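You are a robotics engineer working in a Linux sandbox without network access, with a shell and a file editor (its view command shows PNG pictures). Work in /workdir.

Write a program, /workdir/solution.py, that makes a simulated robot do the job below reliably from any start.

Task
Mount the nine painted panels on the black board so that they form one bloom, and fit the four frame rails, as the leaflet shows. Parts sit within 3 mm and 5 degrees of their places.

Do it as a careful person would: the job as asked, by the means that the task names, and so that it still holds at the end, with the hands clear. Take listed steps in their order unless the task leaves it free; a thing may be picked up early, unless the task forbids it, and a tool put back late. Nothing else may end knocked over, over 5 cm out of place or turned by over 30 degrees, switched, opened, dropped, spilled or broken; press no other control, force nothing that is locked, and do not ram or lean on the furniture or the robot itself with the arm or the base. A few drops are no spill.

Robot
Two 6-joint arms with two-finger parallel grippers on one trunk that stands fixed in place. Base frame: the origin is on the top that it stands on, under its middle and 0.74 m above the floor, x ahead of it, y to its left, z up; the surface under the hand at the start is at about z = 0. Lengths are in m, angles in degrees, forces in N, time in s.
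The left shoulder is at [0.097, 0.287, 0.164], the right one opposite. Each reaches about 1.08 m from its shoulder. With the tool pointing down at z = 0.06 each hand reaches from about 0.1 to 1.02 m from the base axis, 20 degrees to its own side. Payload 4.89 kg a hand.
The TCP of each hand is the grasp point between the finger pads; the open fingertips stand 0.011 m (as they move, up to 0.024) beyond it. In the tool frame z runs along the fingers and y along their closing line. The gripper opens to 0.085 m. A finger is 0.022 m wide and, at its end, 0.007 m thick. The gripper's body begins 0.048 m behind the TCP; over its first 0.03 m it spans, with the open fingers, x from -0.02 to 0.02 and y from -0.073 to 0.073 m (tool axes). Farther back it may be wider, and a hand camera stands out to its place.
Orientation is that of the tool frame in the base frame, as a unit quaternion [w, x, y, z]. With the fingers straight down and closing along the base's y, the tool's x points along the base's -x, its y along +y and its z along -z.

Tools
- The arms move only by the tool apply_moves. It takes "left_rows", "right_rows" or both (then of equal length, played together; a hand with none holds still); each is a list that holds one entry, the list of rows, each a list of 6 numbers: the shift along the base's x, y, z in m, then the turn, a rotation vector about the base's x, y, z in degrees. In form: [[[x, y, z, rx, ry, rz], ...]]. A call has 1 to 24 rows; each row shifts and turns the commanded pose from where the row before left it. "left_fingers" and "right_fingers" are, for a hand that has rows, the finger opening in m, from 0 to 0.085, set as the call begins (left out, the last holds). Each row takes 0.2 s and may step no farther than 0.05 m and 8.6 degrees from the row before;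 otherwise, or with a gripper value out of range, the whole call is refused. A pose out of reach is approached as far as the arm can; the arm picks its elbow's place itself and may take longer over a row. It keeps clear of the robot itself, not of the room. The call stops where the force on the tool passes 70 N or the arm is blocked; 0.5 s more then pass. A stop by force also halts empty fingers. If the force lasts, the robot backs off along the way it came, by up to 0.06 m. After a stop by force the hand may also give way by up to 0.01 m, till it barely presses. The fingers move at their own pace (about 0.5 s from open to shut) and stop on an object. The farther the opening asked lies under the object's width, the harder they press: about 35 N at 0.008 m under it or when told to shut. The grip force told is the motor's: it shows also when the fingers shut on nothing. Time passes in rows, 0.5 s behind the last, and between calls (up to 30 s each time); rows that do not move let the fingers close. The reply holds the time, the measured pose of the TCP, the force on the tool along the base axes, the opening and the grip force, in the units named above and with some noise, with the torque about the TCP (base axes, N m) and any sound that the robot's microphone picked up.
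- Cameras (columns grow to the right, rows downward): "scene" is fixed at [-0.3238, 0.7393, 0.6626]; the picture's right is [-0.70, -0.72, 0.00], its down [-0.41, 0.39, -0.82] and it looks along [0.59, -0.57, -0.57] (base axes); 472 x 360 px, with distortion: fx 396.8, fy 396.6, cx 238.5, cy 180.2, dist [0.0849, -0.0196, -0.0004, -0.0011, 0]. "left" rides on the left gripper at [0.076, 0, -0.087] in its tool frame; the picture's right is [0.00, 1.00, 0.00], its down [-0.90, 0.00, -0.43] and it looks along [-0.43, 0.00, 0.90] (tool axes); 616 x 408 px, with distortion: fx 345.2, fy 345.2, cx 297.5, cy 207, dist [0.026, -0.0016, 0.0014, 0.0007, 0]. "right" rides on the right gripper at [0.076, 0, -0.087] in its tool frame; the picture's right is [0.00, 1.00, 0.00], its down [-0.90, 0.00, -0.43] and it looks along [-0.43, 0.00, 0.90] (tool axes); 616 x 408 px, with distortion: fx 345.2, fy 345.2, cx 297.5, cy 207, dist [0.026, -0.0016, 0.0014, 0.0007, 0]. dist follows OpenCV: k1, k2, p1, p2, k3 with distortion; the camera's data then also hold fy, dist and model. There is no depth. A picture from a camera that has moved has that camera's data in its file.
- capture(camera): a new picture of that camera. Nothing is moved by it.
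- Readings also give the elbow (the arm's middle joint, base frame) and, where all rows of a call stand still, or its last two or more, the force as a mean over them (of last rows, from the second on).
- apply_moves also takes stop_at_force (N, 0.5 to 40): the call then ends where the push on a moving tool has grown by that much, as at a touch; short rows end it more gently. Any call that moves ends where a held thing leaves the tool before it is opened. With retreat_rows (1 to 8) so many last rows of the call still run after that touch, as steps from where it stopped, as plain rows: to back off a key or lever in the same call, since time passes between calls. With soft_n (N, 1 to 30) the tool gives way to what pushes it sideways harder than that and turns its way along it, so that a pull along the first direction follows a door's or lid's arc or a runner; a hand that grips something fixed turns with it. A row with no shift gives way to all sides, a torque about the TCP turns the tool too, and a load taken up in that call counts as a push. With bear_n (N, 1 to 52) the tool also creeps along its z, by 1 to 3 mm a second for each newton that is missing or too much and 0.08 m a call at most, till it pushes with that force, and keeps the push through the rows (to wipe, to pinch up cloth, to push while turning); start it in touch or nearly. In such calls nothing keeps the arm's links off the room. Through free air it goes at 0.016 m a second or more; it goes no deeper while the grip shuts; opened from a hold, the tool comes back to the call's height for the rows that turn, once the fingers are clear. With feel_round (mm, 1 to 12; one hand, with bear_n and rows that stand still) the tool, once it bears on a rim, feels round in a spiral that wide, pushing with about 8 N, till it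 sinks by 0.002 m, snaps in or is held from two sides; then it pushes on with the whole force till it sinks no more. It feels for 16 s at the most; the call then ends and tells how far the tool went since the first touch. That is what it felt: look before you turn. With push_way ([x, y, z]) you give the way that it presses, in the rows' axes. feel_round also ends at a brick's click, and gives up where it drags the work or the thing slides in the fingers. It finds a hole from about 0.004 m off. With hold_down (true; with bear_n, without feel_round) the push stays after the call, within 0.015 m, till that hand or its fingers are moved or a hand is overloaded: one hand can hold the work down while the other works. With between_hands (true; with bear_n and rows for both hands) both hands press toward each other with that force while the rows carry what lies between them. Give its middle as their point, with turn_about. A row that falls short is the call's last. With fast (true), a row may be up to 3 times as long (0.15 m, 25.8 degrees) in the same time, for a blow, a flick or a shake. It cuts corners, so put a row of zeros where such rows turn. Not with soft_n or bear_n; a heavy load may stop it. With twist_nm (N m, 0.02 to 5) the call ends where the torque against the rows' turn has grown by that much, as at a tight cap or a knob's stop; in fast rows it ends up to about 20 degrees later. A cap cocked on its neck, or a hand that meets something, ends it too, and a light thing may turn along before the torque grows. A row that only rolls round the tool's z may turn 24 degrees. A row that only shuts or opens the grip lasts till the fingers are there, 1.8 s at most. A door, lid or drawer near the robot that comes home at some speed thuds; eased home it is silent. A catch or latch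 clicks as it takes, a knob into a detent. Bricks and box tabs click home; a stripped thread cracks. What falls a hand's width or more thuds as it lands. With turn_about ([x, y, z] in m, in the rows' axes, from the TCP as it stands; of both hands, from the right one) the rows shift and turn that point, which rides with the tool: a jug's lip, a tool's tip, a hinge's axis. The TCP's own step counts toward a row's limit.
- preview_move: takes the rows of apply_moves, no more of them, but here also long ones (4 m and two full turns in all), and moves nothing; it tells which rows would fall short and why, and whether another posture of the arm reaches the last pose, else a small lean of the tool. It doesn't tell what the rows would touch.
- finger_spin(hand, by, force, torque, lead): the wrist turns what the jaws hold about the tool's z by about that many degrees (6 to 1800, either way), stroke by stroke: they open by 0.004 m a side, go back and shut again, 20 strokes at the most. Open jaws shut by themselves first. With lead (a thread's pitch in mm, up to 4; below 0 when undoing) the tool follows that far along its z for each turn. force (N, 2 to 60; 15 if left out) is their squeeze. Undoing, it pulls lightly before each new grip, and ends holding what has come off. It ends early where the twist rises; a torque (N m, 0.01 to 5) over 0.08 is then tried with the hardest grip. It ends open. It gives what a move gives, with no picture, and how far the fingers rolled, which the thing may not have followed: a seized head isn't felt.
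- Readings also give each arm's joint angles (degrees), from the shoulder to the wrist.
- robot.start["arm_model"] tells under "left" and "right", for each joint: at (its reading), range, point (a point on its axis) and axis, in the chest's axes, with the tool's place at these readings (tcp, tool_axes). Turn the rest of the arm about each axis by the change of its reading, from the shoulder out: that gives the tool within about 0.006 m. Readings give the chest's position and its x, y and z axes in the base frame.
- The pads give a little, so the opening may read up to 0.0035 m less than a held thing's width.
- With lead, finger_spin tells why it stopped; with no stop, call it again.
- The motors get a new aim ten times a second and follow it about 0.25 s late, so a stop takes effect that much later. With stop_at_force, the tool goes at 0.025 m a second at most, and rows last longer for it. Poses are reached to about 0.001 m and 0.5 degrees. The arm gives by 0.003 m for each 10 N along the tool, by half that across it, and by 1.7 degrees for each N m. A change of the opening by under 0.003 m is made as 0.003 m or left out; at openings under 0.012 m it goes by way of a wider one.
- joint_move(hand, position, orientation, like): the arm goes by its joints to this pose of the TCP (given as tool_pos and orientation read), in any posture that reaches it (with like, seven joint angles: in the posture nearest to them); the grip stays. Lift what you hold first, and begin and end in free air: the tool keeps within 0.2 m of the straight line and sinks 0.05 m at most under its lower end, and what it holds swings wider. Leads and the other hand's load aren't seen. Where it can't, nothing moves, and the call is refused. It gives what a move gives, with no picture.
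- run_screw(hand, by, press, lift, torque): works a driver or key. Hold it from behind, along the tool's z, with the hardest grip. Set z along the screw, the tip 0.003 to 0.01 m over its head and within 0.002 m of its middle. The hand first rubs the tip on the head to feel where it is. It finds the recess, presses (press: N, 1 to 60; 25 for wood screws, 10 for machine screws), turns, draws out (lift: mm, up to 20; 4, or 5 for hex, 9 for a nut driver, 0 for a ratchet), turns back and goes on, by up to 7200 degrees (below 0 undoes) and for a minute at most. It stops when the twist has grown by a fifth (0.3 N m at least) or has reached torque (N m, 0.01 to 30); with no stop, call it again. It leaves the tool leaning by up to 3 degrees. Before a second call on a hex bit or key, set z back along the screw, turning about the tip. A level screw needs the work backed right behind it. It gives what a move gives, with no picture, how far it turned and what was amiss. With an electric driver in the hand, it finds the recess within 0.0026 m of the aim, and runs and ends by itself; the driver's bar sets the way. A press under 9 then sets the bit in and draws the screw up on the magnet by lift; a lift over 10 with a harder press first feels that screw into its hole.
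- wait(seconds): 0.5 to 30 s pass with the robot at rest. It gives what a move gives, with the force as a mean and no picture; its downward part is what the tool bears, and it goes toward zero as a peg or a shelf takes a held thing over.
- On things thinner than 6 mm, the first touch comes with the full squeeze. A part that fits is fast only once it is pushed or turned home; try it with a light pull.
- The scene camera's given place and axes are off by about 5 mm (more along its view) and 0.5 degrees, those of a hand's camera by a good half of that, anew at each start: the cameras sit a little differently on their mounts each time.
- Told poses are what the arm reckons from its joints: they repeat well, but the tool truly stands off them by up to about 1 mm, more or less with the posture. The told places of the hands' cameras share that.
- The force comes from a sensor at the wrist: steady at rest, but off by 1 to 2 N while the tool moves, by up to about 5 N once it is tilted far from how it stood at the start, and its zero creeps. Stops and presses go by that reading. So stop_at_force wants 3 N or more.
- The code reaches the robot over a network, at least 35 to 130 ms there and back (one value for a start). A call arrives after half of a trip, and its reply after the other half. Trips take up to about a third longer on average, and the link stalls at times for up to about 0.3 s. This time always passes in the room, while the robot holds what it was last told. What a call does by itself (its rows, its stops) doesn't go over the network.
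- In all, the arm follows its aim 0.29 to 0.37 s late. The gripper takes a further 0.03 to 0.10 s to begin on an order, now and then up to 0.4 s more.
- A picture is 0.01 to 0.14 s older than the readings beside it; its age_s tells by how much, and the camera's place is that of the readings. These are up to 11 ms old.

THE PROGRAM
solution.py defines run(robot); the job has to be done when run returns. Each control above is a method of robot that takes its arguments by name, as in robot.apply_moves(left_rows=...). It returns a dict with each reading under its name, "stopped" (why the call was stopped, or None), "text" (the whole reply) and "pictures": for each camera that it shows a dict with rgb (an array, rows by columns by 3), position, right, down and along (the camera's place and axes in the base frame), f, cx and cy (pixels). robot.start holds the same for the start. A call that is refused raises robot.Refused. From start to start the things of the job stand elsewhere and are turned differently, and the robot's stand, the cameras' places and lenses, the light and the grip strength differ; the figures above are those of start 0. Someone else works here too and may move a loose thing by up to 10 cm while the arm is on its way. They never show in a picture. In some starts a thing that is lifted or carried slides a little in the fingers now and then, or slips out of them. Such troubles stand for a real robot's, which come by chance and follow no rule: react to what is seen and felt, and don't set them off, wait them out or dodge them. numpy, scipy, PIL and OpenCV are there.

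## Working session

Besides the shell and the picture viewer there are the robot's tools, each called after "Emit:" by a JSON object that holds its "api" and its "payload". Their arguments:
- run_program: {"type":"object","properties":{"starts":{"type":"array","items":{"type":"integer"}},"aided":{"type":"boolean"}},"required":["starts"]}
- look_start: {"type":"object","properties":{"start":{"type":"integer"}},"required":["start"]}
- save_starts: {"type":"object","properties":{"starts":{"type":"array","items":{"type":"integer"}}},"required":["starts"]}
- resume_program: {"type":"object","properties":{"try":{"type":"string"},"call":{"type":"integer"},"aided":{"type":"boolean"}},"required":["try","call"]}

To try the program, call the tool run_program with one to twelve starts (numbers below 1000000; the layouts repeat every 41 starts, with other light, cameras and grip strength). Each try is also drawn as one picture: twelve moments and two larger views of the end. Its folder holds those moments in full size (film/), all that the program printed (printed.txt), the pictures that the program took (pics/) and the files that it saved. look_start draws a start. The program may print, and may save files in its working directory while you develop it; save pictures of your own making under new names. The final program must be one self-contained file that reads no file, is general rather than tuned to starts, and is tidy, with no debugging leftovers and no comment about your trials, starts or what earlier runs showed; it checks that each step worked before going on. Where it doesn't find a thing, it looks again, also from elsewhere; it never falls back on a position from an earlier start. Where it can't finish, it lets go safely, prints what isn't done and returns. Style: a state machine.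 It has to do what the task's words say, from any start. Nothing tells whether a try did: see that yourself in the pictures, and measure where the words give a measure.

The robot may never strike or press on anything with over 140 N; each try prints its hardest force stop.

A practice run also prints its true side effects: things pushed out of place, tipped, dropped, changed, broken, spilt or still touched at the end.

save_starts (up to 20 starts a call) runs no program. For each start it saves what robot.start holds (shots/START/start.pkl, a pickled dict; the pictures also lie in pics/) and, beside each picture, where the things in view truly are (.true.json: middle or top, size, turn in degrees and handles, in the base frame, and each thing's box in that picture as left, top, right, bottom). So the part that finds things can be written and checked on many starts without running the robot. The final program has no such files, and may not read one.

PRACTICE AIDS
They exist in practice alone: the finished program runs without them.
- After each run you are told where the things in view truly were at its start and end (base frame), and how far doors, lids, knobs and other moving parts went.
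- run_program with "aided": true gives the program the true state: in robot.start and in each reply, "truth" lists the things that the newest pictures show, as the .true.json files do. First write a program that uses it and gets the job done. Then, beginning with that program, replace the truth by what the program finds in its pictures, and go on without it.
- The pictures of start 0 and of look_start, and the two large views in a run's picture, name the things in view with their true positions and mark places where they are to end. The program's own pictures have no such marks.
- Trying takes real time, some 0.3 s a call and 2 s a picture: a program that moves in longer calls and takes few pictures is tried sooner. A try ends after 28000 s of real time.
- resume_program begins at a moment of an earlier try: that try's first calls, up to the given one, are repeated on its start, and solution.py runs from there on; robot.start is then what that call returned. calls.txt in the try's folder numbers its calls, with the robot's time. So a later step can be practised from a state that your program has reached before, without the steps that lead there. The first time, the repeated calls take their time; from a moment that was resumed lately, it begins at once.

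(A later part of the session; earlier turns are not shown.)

View /workdir/v/a.png

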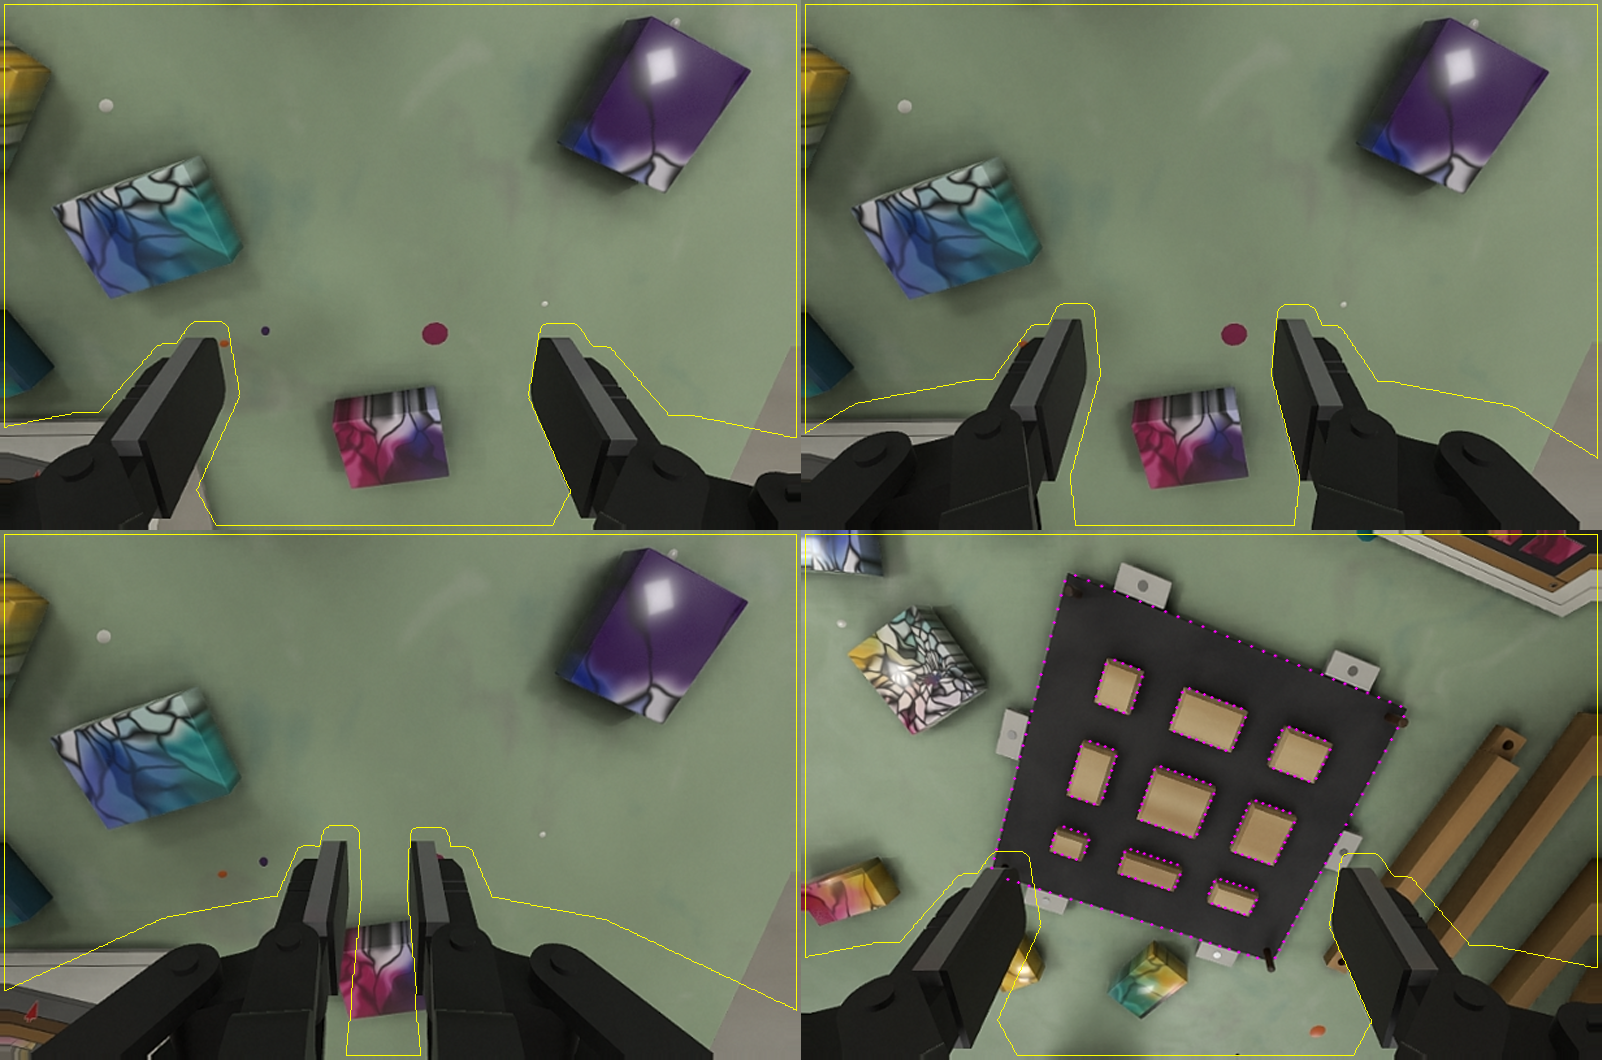

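```bash
cd /workdir; wc -l src/* tools/*; cat src/a_geometry.py src/b_models.py
```

```text
  149 src/a_geometry.py
  146 src/b_models.py
  276 src/c_vision.py
  171 src/d_arm.py
   62 tools/ba1.py
   38 tools/base.py
    9 tools/build.py
   23 tools/cal1.py
   44 tools/fitcap.py
   22 tools/geo.py
   17 tools/kin.py
    7 tools/lg.py
   16 tools/mont.py
   31 tools/probe.py
  742 tools/sol.py
   22 tools/t.py
 1775 total
"""Mounts nine painted panels and four frame rails on the black board of the "Framed Bloom" kit.

The hand cameras find the parts by fitting models of them, and are calibrated on the board.
A state machine then takes the parts in the leaflet's order and checks each step.
Lengths are in metres, angles in degrees, and poses are 4 x 4 matrices in the base frame.
"""
import base64
import itertools
import re
from dataclasses import dataclass, field

import cv2
import numpy as np
from scipy.optimize import least_squares
from scipy.spatial import ConvexHull
from scipy.spatial.transform import Rotation

# ---------------------------------------------------------------- geometry

UP = np.array([0.0, 0.0, 1.0])


def pose(shift=(0, 0, 0), turn=(0, 0, 0)):
    """Pose, or stack of poses, from a shift and a rotation vector."""
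    shift, turn = np.broadcast_arrays(np.asarray(shift, float), np.asarray(turn, float))
    result = np.tile(np.eye(4), shift.shape[:-1] + (1, 1))
    result[..., :3, :3] = Rotation.from_rotvec(np.radians(turn)).as_matrix()
    result[..., :3, 3] = shift
    return result


def flat_pose(x, y, z, yaw):
    x, y, z, yaw = np.broadcast_arrays(x, y, z, yaw)
    return pose(np.stack([x, y, z], -1), yaw[..., None] * UP)


def shifted(frame, shift):
    result = frame.copy()
    result[..., :3, 3] += shift
    return result


def inverse(frame):
    return np.linalg.inv(frame)


def rotate(frame, vectors):
    return vectors @ np.swapaxes(frame[..., :3, :3], -1, -2)


def apply(frame, points):
    return rotate(frame, points) + frame[..., None, :3, 3]


def turn_between(start, end):
    """Rotation vector, about the base axes, that turns one pose into another."""
    return Rotation.from_matrix(rotate(start, end[..., :3, :3])).as_rotvec(degrees=True)


def gap_between(start, end):
    return norm(end[..., :3, 3] - start[..., :3, 3]), norm(turn_between(start, end))


def yaw_of(frame):
    return np.degrees(np.arctan2(frame[1, 0], frame[0, 0]))


def tilt_of(frame):
    return np.degrees(np.arccos(np.clip(frame[2, 2], -1, 1)))


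def norm(vectors):
    return np.linalg.norm(vectors, axis=-1)


def unit(vectors):
    return vectors / np.maximum(norm(vectors), 1e-12)[..., None]


def dot(a, b):
    return (a * b).sum(-1)


def grid(*axes):
    return np.stack(np.meshgrid(*axes, indexing="ij"), -1).reshape(-1, len(axes)).astype(float)


def spread(low, high, step):
    """Middles of equal cells, about one step wide, between two bounds."""
    count = max(1, round((high - low) / step))
    return low + (np.arange(count) + 0.5) * (high - low) / count


def circle(radius, z, count):
    angle = np.arange(count) * 2 * np.pi / count
    return np.c_[radius * np.cos(angle), radius * np.sin(angle), np.full(count, z)]


def segment_distances(first, second):
    """Distances between all segments (..., n, 2, 3) and all segments (..., m, 2, 3)."""
    u = (first[..., 1, :] - first[..., 0, :])[..., :, None, :]
    v = (second[..., 1, :] - second[..., 0, :])[..., None, :, :]
    w = first[..., :, None, 0, :] - second[..., None, :, 0, :]
    uu, vv, uv, uw, vw = dot(u, u) + 1e-12, dot(v, v) + 1e-12, dot(u, v), dot(u, w), dot(v, w)
    s = np.clip((uv * vw - uw * vv) / (uu * vv - uv * uv + 1e-14), 0, 1)
    t = np.clip((uv * s + vw) / vv, 0, 1)
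    s = np.clip((uv * t - uw) / uu, 0, 1)
    return norm(w + s[..., None] * u - t[..., None] * v)


@dataclass
class Solid:
    """Convex body: its corners, and its faces as outward normals with offsets."""
    corners: np.ndarray
    normals: np.ndarray
    offsets: np.ndarray

    @staticmethod
    def around(points):
        points = np.asarray(points, float)
        planes = ConvexHull(points).equations
        planes = planes[np.unique(planes.round(5) + 0.0, axis=0, return_index=True)[1]]
        return Solid(points, planes[:, :3], planes[:, 3])

    @staticmethod
    def box(xs, ys, zs):
        return Solid.around(grid(xs, ys, zs))

    def at(self, frame):
        normals = rotate(frame, self.normals)
        return Solid(apply(frame, self.corners), normals, self.offsets - normals @ frame[:3, 3])

    def distance(self, points):
        """Signed distance; beside edges and corners it errs on the near side."""
        return (points @ self.normals.T + self.offsets).max(-1)

    def hides(self, points, eye, margin=-0.0002):
        """Which points have this body, grown by the margin, between them and the eye."""
        outside = points @ self.normals.T + self.offsets - margin
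        rate = (eye - points) @ self.normals.T
        crossing = -outside / np.where(np.abs(rate) < 1e-12, 1e-12, rate)
        enter = np.where(rate <= -1e-12, crossing, 0).max(-1)
        leave = np.where(rate > -1e-12, crossing, 1).min(-1)
        return np.maximum(enter, 0) < np.minimum(leave, 1)

    def edges(self):
        on_face = np.abs(self.corners @ self.normals.T + self.offsets) < 1e-6
        pairs = itertools.combinations(range(len(self.corners)), 2)
        return [self.corners[[a, b]] for a, b in pairs if (on_face[a] & on_face[b]).sum() >= 2]


# ---------------------------------------------------------------- models of the things

# Board frame: x runs from the near row to the far row of the leaflet's top view, y to its left.
BOARD_HALF = np.array([0.107, 0.114])
BOARD_TOP, BLOCK_TOP, PIN_TOP = 0.009, 0.019, 0.031
PINS = BOARD_HALF - 0.009
ROWS = ((0.0555, 0.043), (-0.005, 0.054), (-0.0605, 0.033))         # middle, depth
COLUMNS = ((0.065, 0.038), (0.005, 0.058), (-0.06, 0.048))          # middle, width
PANEL_GAP, PANEL_HEIGHT, PANEL_WALL = 0.012, 0.018, 0.0075
RAIL_WIDTH, RAIL_HEIGHT, RAIL_LAP, HOLE_RADIUS = 0.018, 0.022, 0.0185, 0.0035
CLOCK_RADIUS, CLOCK_HEIGHTS = 0.085, (0.03, 0.038)
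LEAFLET_HALF, LEAFLET_HEIGHT, LEAFLET_RIDGE = np.array([0.0965, 0.21]), 0.265, 0.0885

TABLE_RGB = np.array([140.0, 160.0, 128.0])
BOARD_RGB, BLOCK_RGB, RAIL_RGB = (50, 48, 48), (188, 158, 108), (160, 116, 66)
PAPER_RGB, CLOCK_RGB = (178, 176, 168), (36, 66, 106)

# The bloom as the leaflet shows it from above, without the gaps: a WebP picture, one pixel a millimetre.
BLOOM = """
@BLOOM@
"""


@dataclass
class Model:
    """What a thing looks like: solids, points on its edges, and coloured points on its faces."""
    name: str
    solids: list
    edge_points: np.ndarray
    edge_ways: np.ndarray
    edge_normals: np.ndarray            # the two faces that meet at each edge point
    skin_points: np.ndarray
    skin_normals: np.ndarray
    skin_colours: tuple                 # blurred for the search, and sharp
    half: np.ndarray
    crease_weight: float = 0.6          # of edges between two faces in view, against outline edges
    patterned: bool = False
    turn_range: float = 360.0
    turn_step: float = 12.0


def edge_samples(solid, step, wanted=lambda middle: True, shortest=0.008):
    """Rows of point, direction and the two face normals, along the edges of a solid."""
    rows = []
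    for start, end in solid.edges():
        length = norm(end - start)
        on_edge = np.abs(solid.normals @ (start + end) / 2 + solid.offsets) < 1e-6
        if length >= shortest:
            points = start + spread(0.001, length - 0.001, step)[:, None] * unit(end - start)
            rows += [[point, unit(end - start), *solid.normals[on_edge][:2]] for point in points if wanted(point)]
    return rows


def ring_samples(middle, radius, count):
    return [[middle + point, unit(np.cross(UP, point)), UP, -UP] for point in circle(radius, 0, count)]


def build_model(name, solids, edges, patches, half, **traits):
    """Patches are (points, normal, colour) or (points, normal, blurred colours, sharp colours)."""
    edges = np.array(edges)
    column = lambda pick: np.vstack([np.broadcast_to(pick(patch), patch[0].shape) for patch in patches])
    colours = tuple(colour_features(column(lambda patch: patch[index])) for index in (2, -1))
    return Model(name, solids, edges[:, 0], edges[:, 1], edges[:, 2:], column(lambda patch: patch[0]),
                 column(lambda patch: patch[1]), colours, np.array(half), **traits)


def panel_model(bloom, row, column):
    depth, width = ROWS[row][1], COLUMNS[column][1]
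    top, left = (round(1000 * sum(size for _, size in cells)) for cells in (ROWS[:row], COLUMNS[:column]))
    paint = bloom[top:top + round(1000 * depth), left:left + round(1000 * width)]
    half = np.array([depth, width, PANEL_HEIGHT]) / 2
    box = Solid.box(*np.c_[-half, half])
    points = grid(*(spread(-h + 0.002, h - 0.002, 0.003) for h in half[:2]), (half[2],))
    pixels = (1000 * (half[:2] - points[:, :2]) - 0.5)[:, ::-1]
    colours = [sample(cv2.GaussianBlur(paint, (0, 0), blur), pixels) for blur in (2.5, 0.6)]
    return build_model(f"panel {3 * row + column + 1}", [box], edge_samples(box, 0.004), [(points, UP, *colours)],
                       half, patterned=True)


def rail_model(name, length, tabs_up):
    """A bar with half-lapped ends; its tabs lie at the top or at the bottom."""
    half = np.array([length, RAIL_WIDTH, RAIL_HEIGHT]) / 2
    shoulder, sides = half[0] - RAIL_LAP, (-half[1], half[1])
    tab_top = half[2] if tabs_up else 0.0
    body = Solid.box((-shoulder, shoulder), sides, (-half[2], half[2]))
    tabs = Solid.box((-half[0], half[0]), sides, (tab_top - half[2], tab_top))
    edges = edge_samples(body, 0.004, lambda p: abs(p[0]) < shoulder - 1e-4 or (p[2] > 0) != tabs_up)
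    edges += edge_samples(tabs, 0.002, lambda p: abs(p[0]) > shoulder)
    for end in (-1, 1):
        edges += ring_samples(np.array([end * (half[0] - 0.009), 0, tab_top]), HOLE_RADIUS, 10)
    patches = [(grid(spread(-shoulder, shoulder, 0.008), (-0.005, 0, 0.005), (half[2],)), UP, RAIL_RGB),
               (grid(np.outer((-1, 1), half[0] - np.array([0.003, 0.014])).ravel(), (-0.006, 0.006), (tab_top,)),
                UP, RAIL_RGB)]
    return build_model(name, [body, tabs], edges, patches, half, turn_range=180.0, turn_step=3.0)


def board_model():
    slab = Solid.box(*np.c_[-BOARD_HALF, BOARD_HALF], (0, BOARD_TOP))
    blocks = []
    for (x, depth), (y, width) in itertools.product(ROWS, COLUMNS):
        half = np.array([depth, width]) / 2 - PANEL_WALL
        levels = ((half, BOARD_TOP), (half, BLOCK_TOP - 0.0035), (half - 0.0025, BLOCK_TOP))
        blocks.append(Solid.around(np.vstack([grid(*np.c_[-h, h], (z,)) for h, z in levels]) + [x, y, 0]))
    pins = [Solid.around(np.vstack([circle(0.003, z, 8) for z in (BOARD_TOP, PIN_TOP)]) + [x, y, 0])
            for x, y in grid(*np.c_[-PINS, PINS])]
    cleats = [Solid.box((s * 0.1075, s * 0.1235), (y - 0.015, y + 0.015), (0, 0.007))
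              for s in (-1, 1) for y in (-0.0685, 0.0685)]
    cleats += [Solid.box((-0.015, 0.015), (s * 0.1145, s * 0.1305), (0, 0.007)) for s in (-1, 1)]
    edges = edge_samples(slab, 0.008, shortest=0.1) + sum((edge_samples(block, 0.005) for block in blocks), [])
    points = grid(*(spread(-h, h, 0.012) for h in BOARD_HALF), (BLOCK_TOP - 0.0005,))
    to_block = np.min([block.distance(points) for block in blocks], 0)
    patches = [(points[to_block < 0] + 0.0005 * UP, UP, BLOCK_RGB),
               (points[to_block > 0.008] * [1, 1, 0] + BOARD_TOP * UP, UP, BOARD_RGB)]
    return build_model("board", [slab] + blocks + pins + cleats, edges, patches, np.r_[BOARD_HALF, BOARD_TOP],
                       crease_weight=0.0, patterned=True, turn_step=5.0)


def clock_model():
    """The raised clock face of the neighbouring kit, which may overhang a rail."""
    low, high = CLOCK_HEIGHTS
    disc = Solid.around(np.vstack([circle(CLOCK_RADIUS + 0.001, z, 24) for z in (low, high)]))
    puck = Solid.around(np.vstack([circle(0.042, z, 12) for z in (0, low)]))
    patches = [(np.vstack([circle(0.078, high, 24), circle(0.064, high, 24)]), UP, CLOCK_RGB),
               (circle(0.015, high, 8), UP, (130, 135, 138))]
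    return build_model("clock face", [disc, puck], ring_samples(high * UP, CLOCK_RADIUS, 60), patches,
                       (CLOCK_RADIUS, CLOCK_RADIUS, high), turn_range=1.0)


def leaflet_model():
    """A card that leans back from its front edge, which lies towards -x."""
    depth, width = LEAFLET_HALF
    tent = Solid.around(np.vstack([grid((-depth, depth), (-width, width), (0,)),
                                   grid((LEAFLET_RIDGE, depth), (-width, width), (LEAFLET_HEIGHT,))]))
    slope = unit(np.array([LEAFLET_RIDGE + depth, 0, LEAFLET_HEIGHT]))
    facing = np.cross(slope, [0, 1, 0])
    on_face = lambda ups, ys: np.array([[-depth, y, 0] + up * slope for up, y in grid(ups, ys)])
    along, ups = spread(-width, width, 0.015), spread(0, 0.12, 0.015)
    edges = [[point, (0, 1, 0), facing, -UP] for point in on_face((0,), along)]
    edges += [[point, slope, facing, -facing] for point in on_face(ups, (-width, width))]
    patches = [(on_face((0.008,), along), facing, PAPER_RGB),
               (on_face(ups, (-width + 0.007, width - 0.007)), facing, PAPER_RGB),
               (grid((-depth - 0.012,), along, (0,)), UP, TABLE_RGB),
               (grid((-depth - 0.005, -depth + 0.01), (-width - 0.015, width + 0.015), (0,)), UP, TABLE_RGB)]
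    return build_model("leaflet", [tent], edges, patches, (depth, width, LEAFLET_HEIGHT), turn_step=3.0)
```

```bash
cd /workdir; cat src/c_vision.py
```

```text
# ---------------------------------------------------------------- vision

def sample(image, pixels):
    """Image values at pixel positions of any shape; zero outside."""
    flat = np.asarray(pixels, np.float32).reshape(-1, 2)
    padded = np.pad(flat, ((0, -len(flat) % 1024 if len(flat) else 1024), (0, 0))).reshape(-1, 1024, 2)
    values = cv2.remap(image, padded, None, cv2.INTER_LINEAR)
    return values.reshape((-1,) + image.shape[2:])[:len(flat)].reshape(pixels.shape[:-1] + image.shape[2:])


def colour_features(rgb):
    """Log brightness and two axes of chromaticity, scaled so that one is a clear difference."""
    rgb = np.asarray(rgb, np.float32)
    red, green, blue = np.moveaxis(rgb, -1, 0)
    total = red + green + blue + 45
    return np.stack([np.log(total) / 0.3, (red - green) / total / 0.07,
                     (red + green - 2 * blue) / total / 0.13], -1).astype(np.float32)


def finger_solids(opening):
    """Pads and links of the fingers in the tool frame, as the hand camera sees them."""
    tip, inner = tip_reach(opening), opening / 2
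    solids = []
    for side in (-1, 1):
        slab = lambda x, ys, z: grid((-x, x), side * np.array(ys), (z,))
        solids += [Solid.around(np.vstack([slab(0.011, (inner, inner + 0.007), z) for z in (tip, tip - 0.0375)])),
                   Solid.around(np.vstack([slab(0.008, (inner + 0.007, inner + 0.0135), tip - 0.006),
                                           slab(0.008, (inner, inner + 0.016), tip - 0.04)])),
                   Solid.around(np.vstack([slab(0.015, (inner, inner + 0.014), tip - 0.037),
                                           slab(0.015, (inner + 0.02, inner + 0.034), tip - 0.044),
                                           slab(0.02, (0.008 + inner / 4, 0.07), -0.055)]))]
    return solids


class View:
    """One picture of a hand camera, undistorted, with the layers that the fitting reads."""

    def __init__(self, picture, arm):
        self.arm = arm
        self.told = camera_pose(picture)
        self.tool = self.told @ inverse(arm.mount)
        self.opening = arm.opening
        self.lens = np.array([[picture["f"], 0, picture["cx"]], [0, picture["fy"], picture["cy"]], [0, 0, 1]])
        raw = np.asarray(picture["rgb"], np.float32)
        maps = cv2.initUndistortRectifyMap(self.lens, np.array(picture["dist"], float), None, self.lens,
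                                           raw.shape[1::-1], cv2.CV_32FC1)
        self.rgb = cv2.remap(raw, *maps, cv2.INTER_CUBIC, borderMode=cv2.BORDER_REPLICATE).clip(0, 255)
        self.balance = np.ones(3, np.float32)
        self.clear = self.finger_mask()
        self.layers = {}

    @property
    def frame(self):
        return self.told @ self.arm.correction

    def project(self, points, frames=np.eye(4)):
        """Pixels of points that are given in one frame, or in each of a stack of frames."""
        matrices = (self.lens @ (inverse(self.frame) @ frames)[..., :3, :]).astype(np.float32)
        rays = np.float32(points) @ np.swapaxes(matrices[..., :3], -1, -2) + matrices[..., None, :, 3]
        return rays[..., :2] / np.maximum(rays[..., 2:], 1e-3)

    def finger_mask(self):
        """One where the picture shows the scene, zero on the fingers and the border."""
        mask = np.zeros(self.rgb.shape[:2], np.float32)
        mask[3:-3, 3:-3] = 1
        for solid in finger_solids(self.opening):
            outline = cv2.convexHull(self.project(solid.corners, self.tool)).round().astype(np.int32)
            cv2.fillConvexPoly(mask, outline, 0)
            cv2.polylines(mask, [outline], True, 0, 7 if self.arm.board is not None else 25)
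        return mask

    def table_colour(self):
        """Median colour of the bare table, or None where too little of it shows."""
        pixels = cv2.blur(self.rgb, (5, 5))[self.clear > 0][::7]
        features, table = colour_features(pixels), colour_features(TABLE_RGB)
        chosen = (norm(features[:, 1:] - table[1:]) < 1.0) & (np.abs(features[:, 0] - table[0]) < 2.0)
        if chosen.mean() < 0.15:
            return None
        middle = np.median(features[chosen], 0)
        return np.median(pixels[chosen & (norm((features - middle) * [0.5, 2, 2]) < 1)], 0)

    def layer(self, kind, blur):
        """Colour features, or strength and doubled direction of edges, blurred by about so many pixels."""
        level = int(np.clip(round(2 * np.log2(max(blur, 0.1))), -1, 8))
        if (kind, level) not in self.layers:
            sigma = 2 ** (level / 2)
            rgb = self.rgb * self.balance
            if kind == "colour":
                result = colour_features(cv2.GaussianBlur(rgb, (0, 0), sigma))
            else:
                soft = np.sqrt(cv2.GaussianBlur(rgb, (0, 0), 0.8) + 10)
                dx, dy = (cv2.Sobel(soft, cv2.CV_32F, *order) / 8 for order in ((1, 0), (0, 1)))
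                xx, yy, xy = dot(dx, dx), dot(dy, dy), dot(dx, dy)
                result = np.dstack([xx - yy, 2 * xy]) / (xx + yy + 0.25 ** 2)[..., None]
                result = cv2.GaussianBlur(result, (0, 0), sigma) * np.float32(np.hypot(1, sigma / 1.3))
            self.layers[kind, level] = result
        return self.layers[kind, level]

    def pixels_per_metre(self, point):
        return self.lens[0, 0] / norm(point - self.frame[:3, 3])

    def sees(self, points, solids=()):
        """Which points, given in the base frame, lie in the picture and are not hidden."""
        seen = sample(self.clear, self.project(points)) > 0.99
        for solid in solids:
            seen &= ~solid.hides(points, self.frame[:3, 3])
        return seen


def eyes_in(view, frames):
    """The camera's place in each of a stack of frames."""
    return np.einsum("nji,nj->ni", frames[:, :3, :3], view.frame[:3, 3] - frames[:, :3, 3])


def facing(eyes, points, normals):
    return eyes @ normals.T > dot(points, normals)


def edge_weights(model, eyes):
    first, second = (facing(eyes, model.edge_points, model.edge_normals[:, i]) for i in (0, 1))
    return (first ^ second) + model.crease_weight * (first & second)


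def unhidden(view, model, frame, others):
    """Which skin points and edge points no solid hides, be it the model's own or another."""
    solids = [solid.at(frame) for solid in model.solids] + list(others)
    eye = view.frame[:3, 3]
    result = []
    for points in (apply(frame, model.skin_points), apply(frame, model.edge_points)):
        hidden = [solid.hides(points, eye) for solid in solids]
        result.append(np.flatnonzero(~np.any(hidden, 0)))
    return result


def colour_match(view, model, frames, blur, chosen):
    """For each pose: likeness of the colours, correlation of the pattern, and the share in view."""
    points = model.skin_points[chosen]
    pixels = view.project(points, frames)
    weights = sample(view.clear, pixels) * facing(eyes_in(view, frames), points, model.skin_normals[chosen])
    shown = weights.sum(1) / len(points)
    weights = (weights / (weights.sum(1, keepdims=True) + 1e-6))[..., None].astype(np.float32)
    seen = sample(view.layer("colour", blur * view.pixels_per_metre(frames[:, :3, 3].mean(0))), pixels)
    wanted = model.skin_colours[0 if blur > 0.0015 else 1][chosen]
    seen_mean, wanted_mean = (weights * seen).sum(1, keepdims=True), (weights * wanted).sum(1, keepdims=True)
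    allowed = np.float32([1.5, 0.3, 0.3])
    misfit = seen - wanted - np.clip(seen_mean - wanted_mean, -allowed, allowed)
    closeness = 1 / (1 + dot(misfit, misfit))
    likeness = dot(weights[..., 0], closeness)
    if not model.patterned:
        return likeness, likeness, shown
    trust = weights[..., 0] * np.sqrt(closeness)
    seen, wanted = seen - seen_mean, wanted - wanted_mean
    products = [dot(trust, dot(a, b)) for a, b in ((seen, wanted), (seen, seen), (wanted, wanted))]
    return likeness, products[0] / np.sqrt((products[1] + 0.01) * (products[2] + 0.01)), shown


def edge_match(view, model, frames, blur, chosen):
    """For each pose: how well edges in the picture run along the model's, from -1 to about 1."""
    points = model.edge_points[chosen]
    pixels = view.project(points, frames)
    ways = unit(view.project(points + 0.002 * model.edge_ways[chosen], frames) - pixels)
    weights = sample(view.clear, pixels) * edge_weights(model, eyes_in(view, frames))[:, chosen]
    seen = sample(view.layer("edge", blur * view.pixels_per_metre(frames[:, :3, 3].mean(0))), pixels)
    agreement = seen[..., 0] * (ways[..., 1] ** 2 - ways[..., 0] ** 2) - seen[..., 1] * 2 * ways[..., 0] * ways[..., 1]
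    return dot(weights, np.minimum(agreement, 1)) / (weights.sum(1) + 2)


def match(view, model, frames, blur, chosen, least_shown=0.6):
    """Score, up to about one, of each pose of the model in the picture."""
    likeness, pattern, shown = colour_match(view, model, frames, blur, chosen[0])
    edges = edge_match(view, model, frames, blur, chosen[1])
    return (0.35 * likeness + 0.3 * pattern + 0.35 * edges) * np.minimum(1, shown / least_shown)


def thinned(indices, count):
    return np.random.default_rng(0).permutation(indices)[:count]


def nudged(frame, steps):
    """The pose moved by steps of (shift, turn), in its own axes."""
    return frame @ pose(steps[..., :3], steps[..., 3:])


def refine(view, model, frame, leeway, others=(), least_shown=0.6, blurs=(0.003, 0.0016, 0.0008), tries=100):
    """Best pose near a guess, by sampling ever closer round it; leeway is per axis of the model."""
    random = np.random.default_rng(0)
    leeway = np.array(leeway, float)
    middle, scatter = np.zeros(6), np.diag(leeway ** 2)
    for blur in blurs:
        chosen = [thinned(indices, 140) for indices in unhidden(view, model, nudged(frame, middle), others)]
        if min(map(len, chosen)) < 8:
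            return frame, 0.0
        scatter += np.diag(np.minimum(leeway, blur * np.r_[1, 1, 1, np.full(3, 50 / norm(model.half))]) ** 2) / 4
        for _ in range(4):
            steps = random.multivariate_normal(middle, scatter, tries, method="eigh")
            steps[0] = middle
            scores = match(view, model, nudged(frame, steps), blur, chosen, least_shown)
            order = np.argsort(0.004 * dot(steps, steps / (leeway ** 2 + 1e-12)) - scores)[:tries // 6]
            offsets = steps[order] - middle
            scatter = 0.25 * scatter + 0.75 * offsets.T @ offsets / len(order)
            middle = steps[order[:tries // 10]].mean(0)
    frame = nudged(frame, middle)
    return frame, float(match(view, model, frame[None], blurs[-1], chosen, least_shown)[0])


def measure_edges(view, model, frame, reach, others=()):
    """Edges in the picture within reach (pixels) of the model's: model points, pixels, normals, weights."""
    chosen = unhidden(view, model, frame, others)[1]
    weights = edge_weights(model, eyes_in(view, frame[None]))[0, chosen]
    points = model.edge_points[chosen]
    pixels = view.project(points, frame)
    ways = unit(view.project(points + 0.002 * model.edge_ways[chosen], frame) - pixels)
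    normals = ways[:, ::-1] * [1, -1]
    offsets = np.arange(-reach - 1, reach + 1.01, 0.25)
    spots = (pixels[:, None, None] + offsets[:, None, None] * normals[:, None, None]
             + np.arange(-2, 3)[:, None] * ways[:, None, None])
    profiles = sample(view.rgb, spots).mean(2)
    slopes = norm(profiles[:, 6:] - profiles[:, :-6])
    offsets = offsets[3:-3]
    best = (slopes * np.exp(-0.5 * (offsets / reach) ** 2))[:, 1:-1].argmax(1) + 1
    near = np.abs(np.arange(len(offsets)) - best[:, None]) <= 5
    strength = (slopes * near).max(1)
    peak = np.maximum(slopes - 0.6 * strength[:, None], 0) * near + 1e-9
    found = peak @ offsets / peak.sum(1)
    good = (weights > 0) & (strength > 7) & (np.abs(found) < reach - 0.4)
    good &= sample(view.clear, spots[:, ::4, 2]).min(1) > 0.99
    weights = weights * np.minimum(1, strength / 30)
    return points[good], (pixels + found[:, None] * normals)[good], normals[good], weights[good]


def edge_misfit(view, camera, frame, edges):
    """Weighted distances, in pixels, from the model's edges to the measured ones."""
    points, pixels, normals, weights = edges
    rays = apply(inverse(camera) @ frame, points) @ view.lens.T
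    return weights * dot(rays[:, :2] / rays[:, 2:] - pixels, normals)


def solve_robustly(misfit, leeway):
    """Parameters that minimise a misfit in pixels with outliers, each held loosely to zero."""
    def terms(values):
        errors = misfit(values * leeway)
        return np.r_[np.sign(errors) * np.sqrt(np.log1p((errors / 0.5) ** 2)), values]
    return least_squares(terms, np.zeros(len(leeway)), method="lm", diff_step=None, max_nfev=25 * len(leeway)).x * leeway


def polish(view, model, frame, leeway, others=()):
    """The pose made exact on the edges of the picture."""
    steps = np.zeros(6)
    for reach in (3.0, 2.0):
        edges = measure_edges(view, model, nudged(frame, steps), reach, others)
        steps = solve_robustly(lambda s: edge_misfit(view, view.frame, nudged(frame, s), edges), np.array(leeway))
    return nudged(frame, steps)


def search(view, model, places, turns=None, keep=3, least_shown=0.6):
    """Likely upright poses of the model, best first, with its origin at any of the places."""
    if turns is None:
        turns = np.arange(0, model.turn_range, model.turn_step)
    everything = np.arange(len(model.skin_points)), np.arange(len(model.edge_points))
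    turned = pose(turn=turns[:, None] * UP)
    frames = np.tile(turned, (len(places), 1, 1))
    frames[:, :3, 3] = np.repeat(places, len(turns), 0)
    if not len(frames):
        return []
    likeness, _, shown = colour_match(view, model, frames, 0.003, thinned(everything[0], 14))
    frames = frames[np.argsort(-likeness * np.minimum(1, shown / least_shown))[:2500]]
    scores = match(view, model, frames, 0.003, [thinned(indices, 70) for indices in everything], least_shown)
    found = []
    while len(found) < keep and scores.max() > 0.3:
        best = frames[scores.argmax()]
        found.append(best)
        corners = np.diag(model.half * [1, 1, 0])
        scores[norm(apply(frames, corners) - apply(best, corners)).max(1) < 0.6 * model.half[:2].min() + 0.008] = 0
    return found
```

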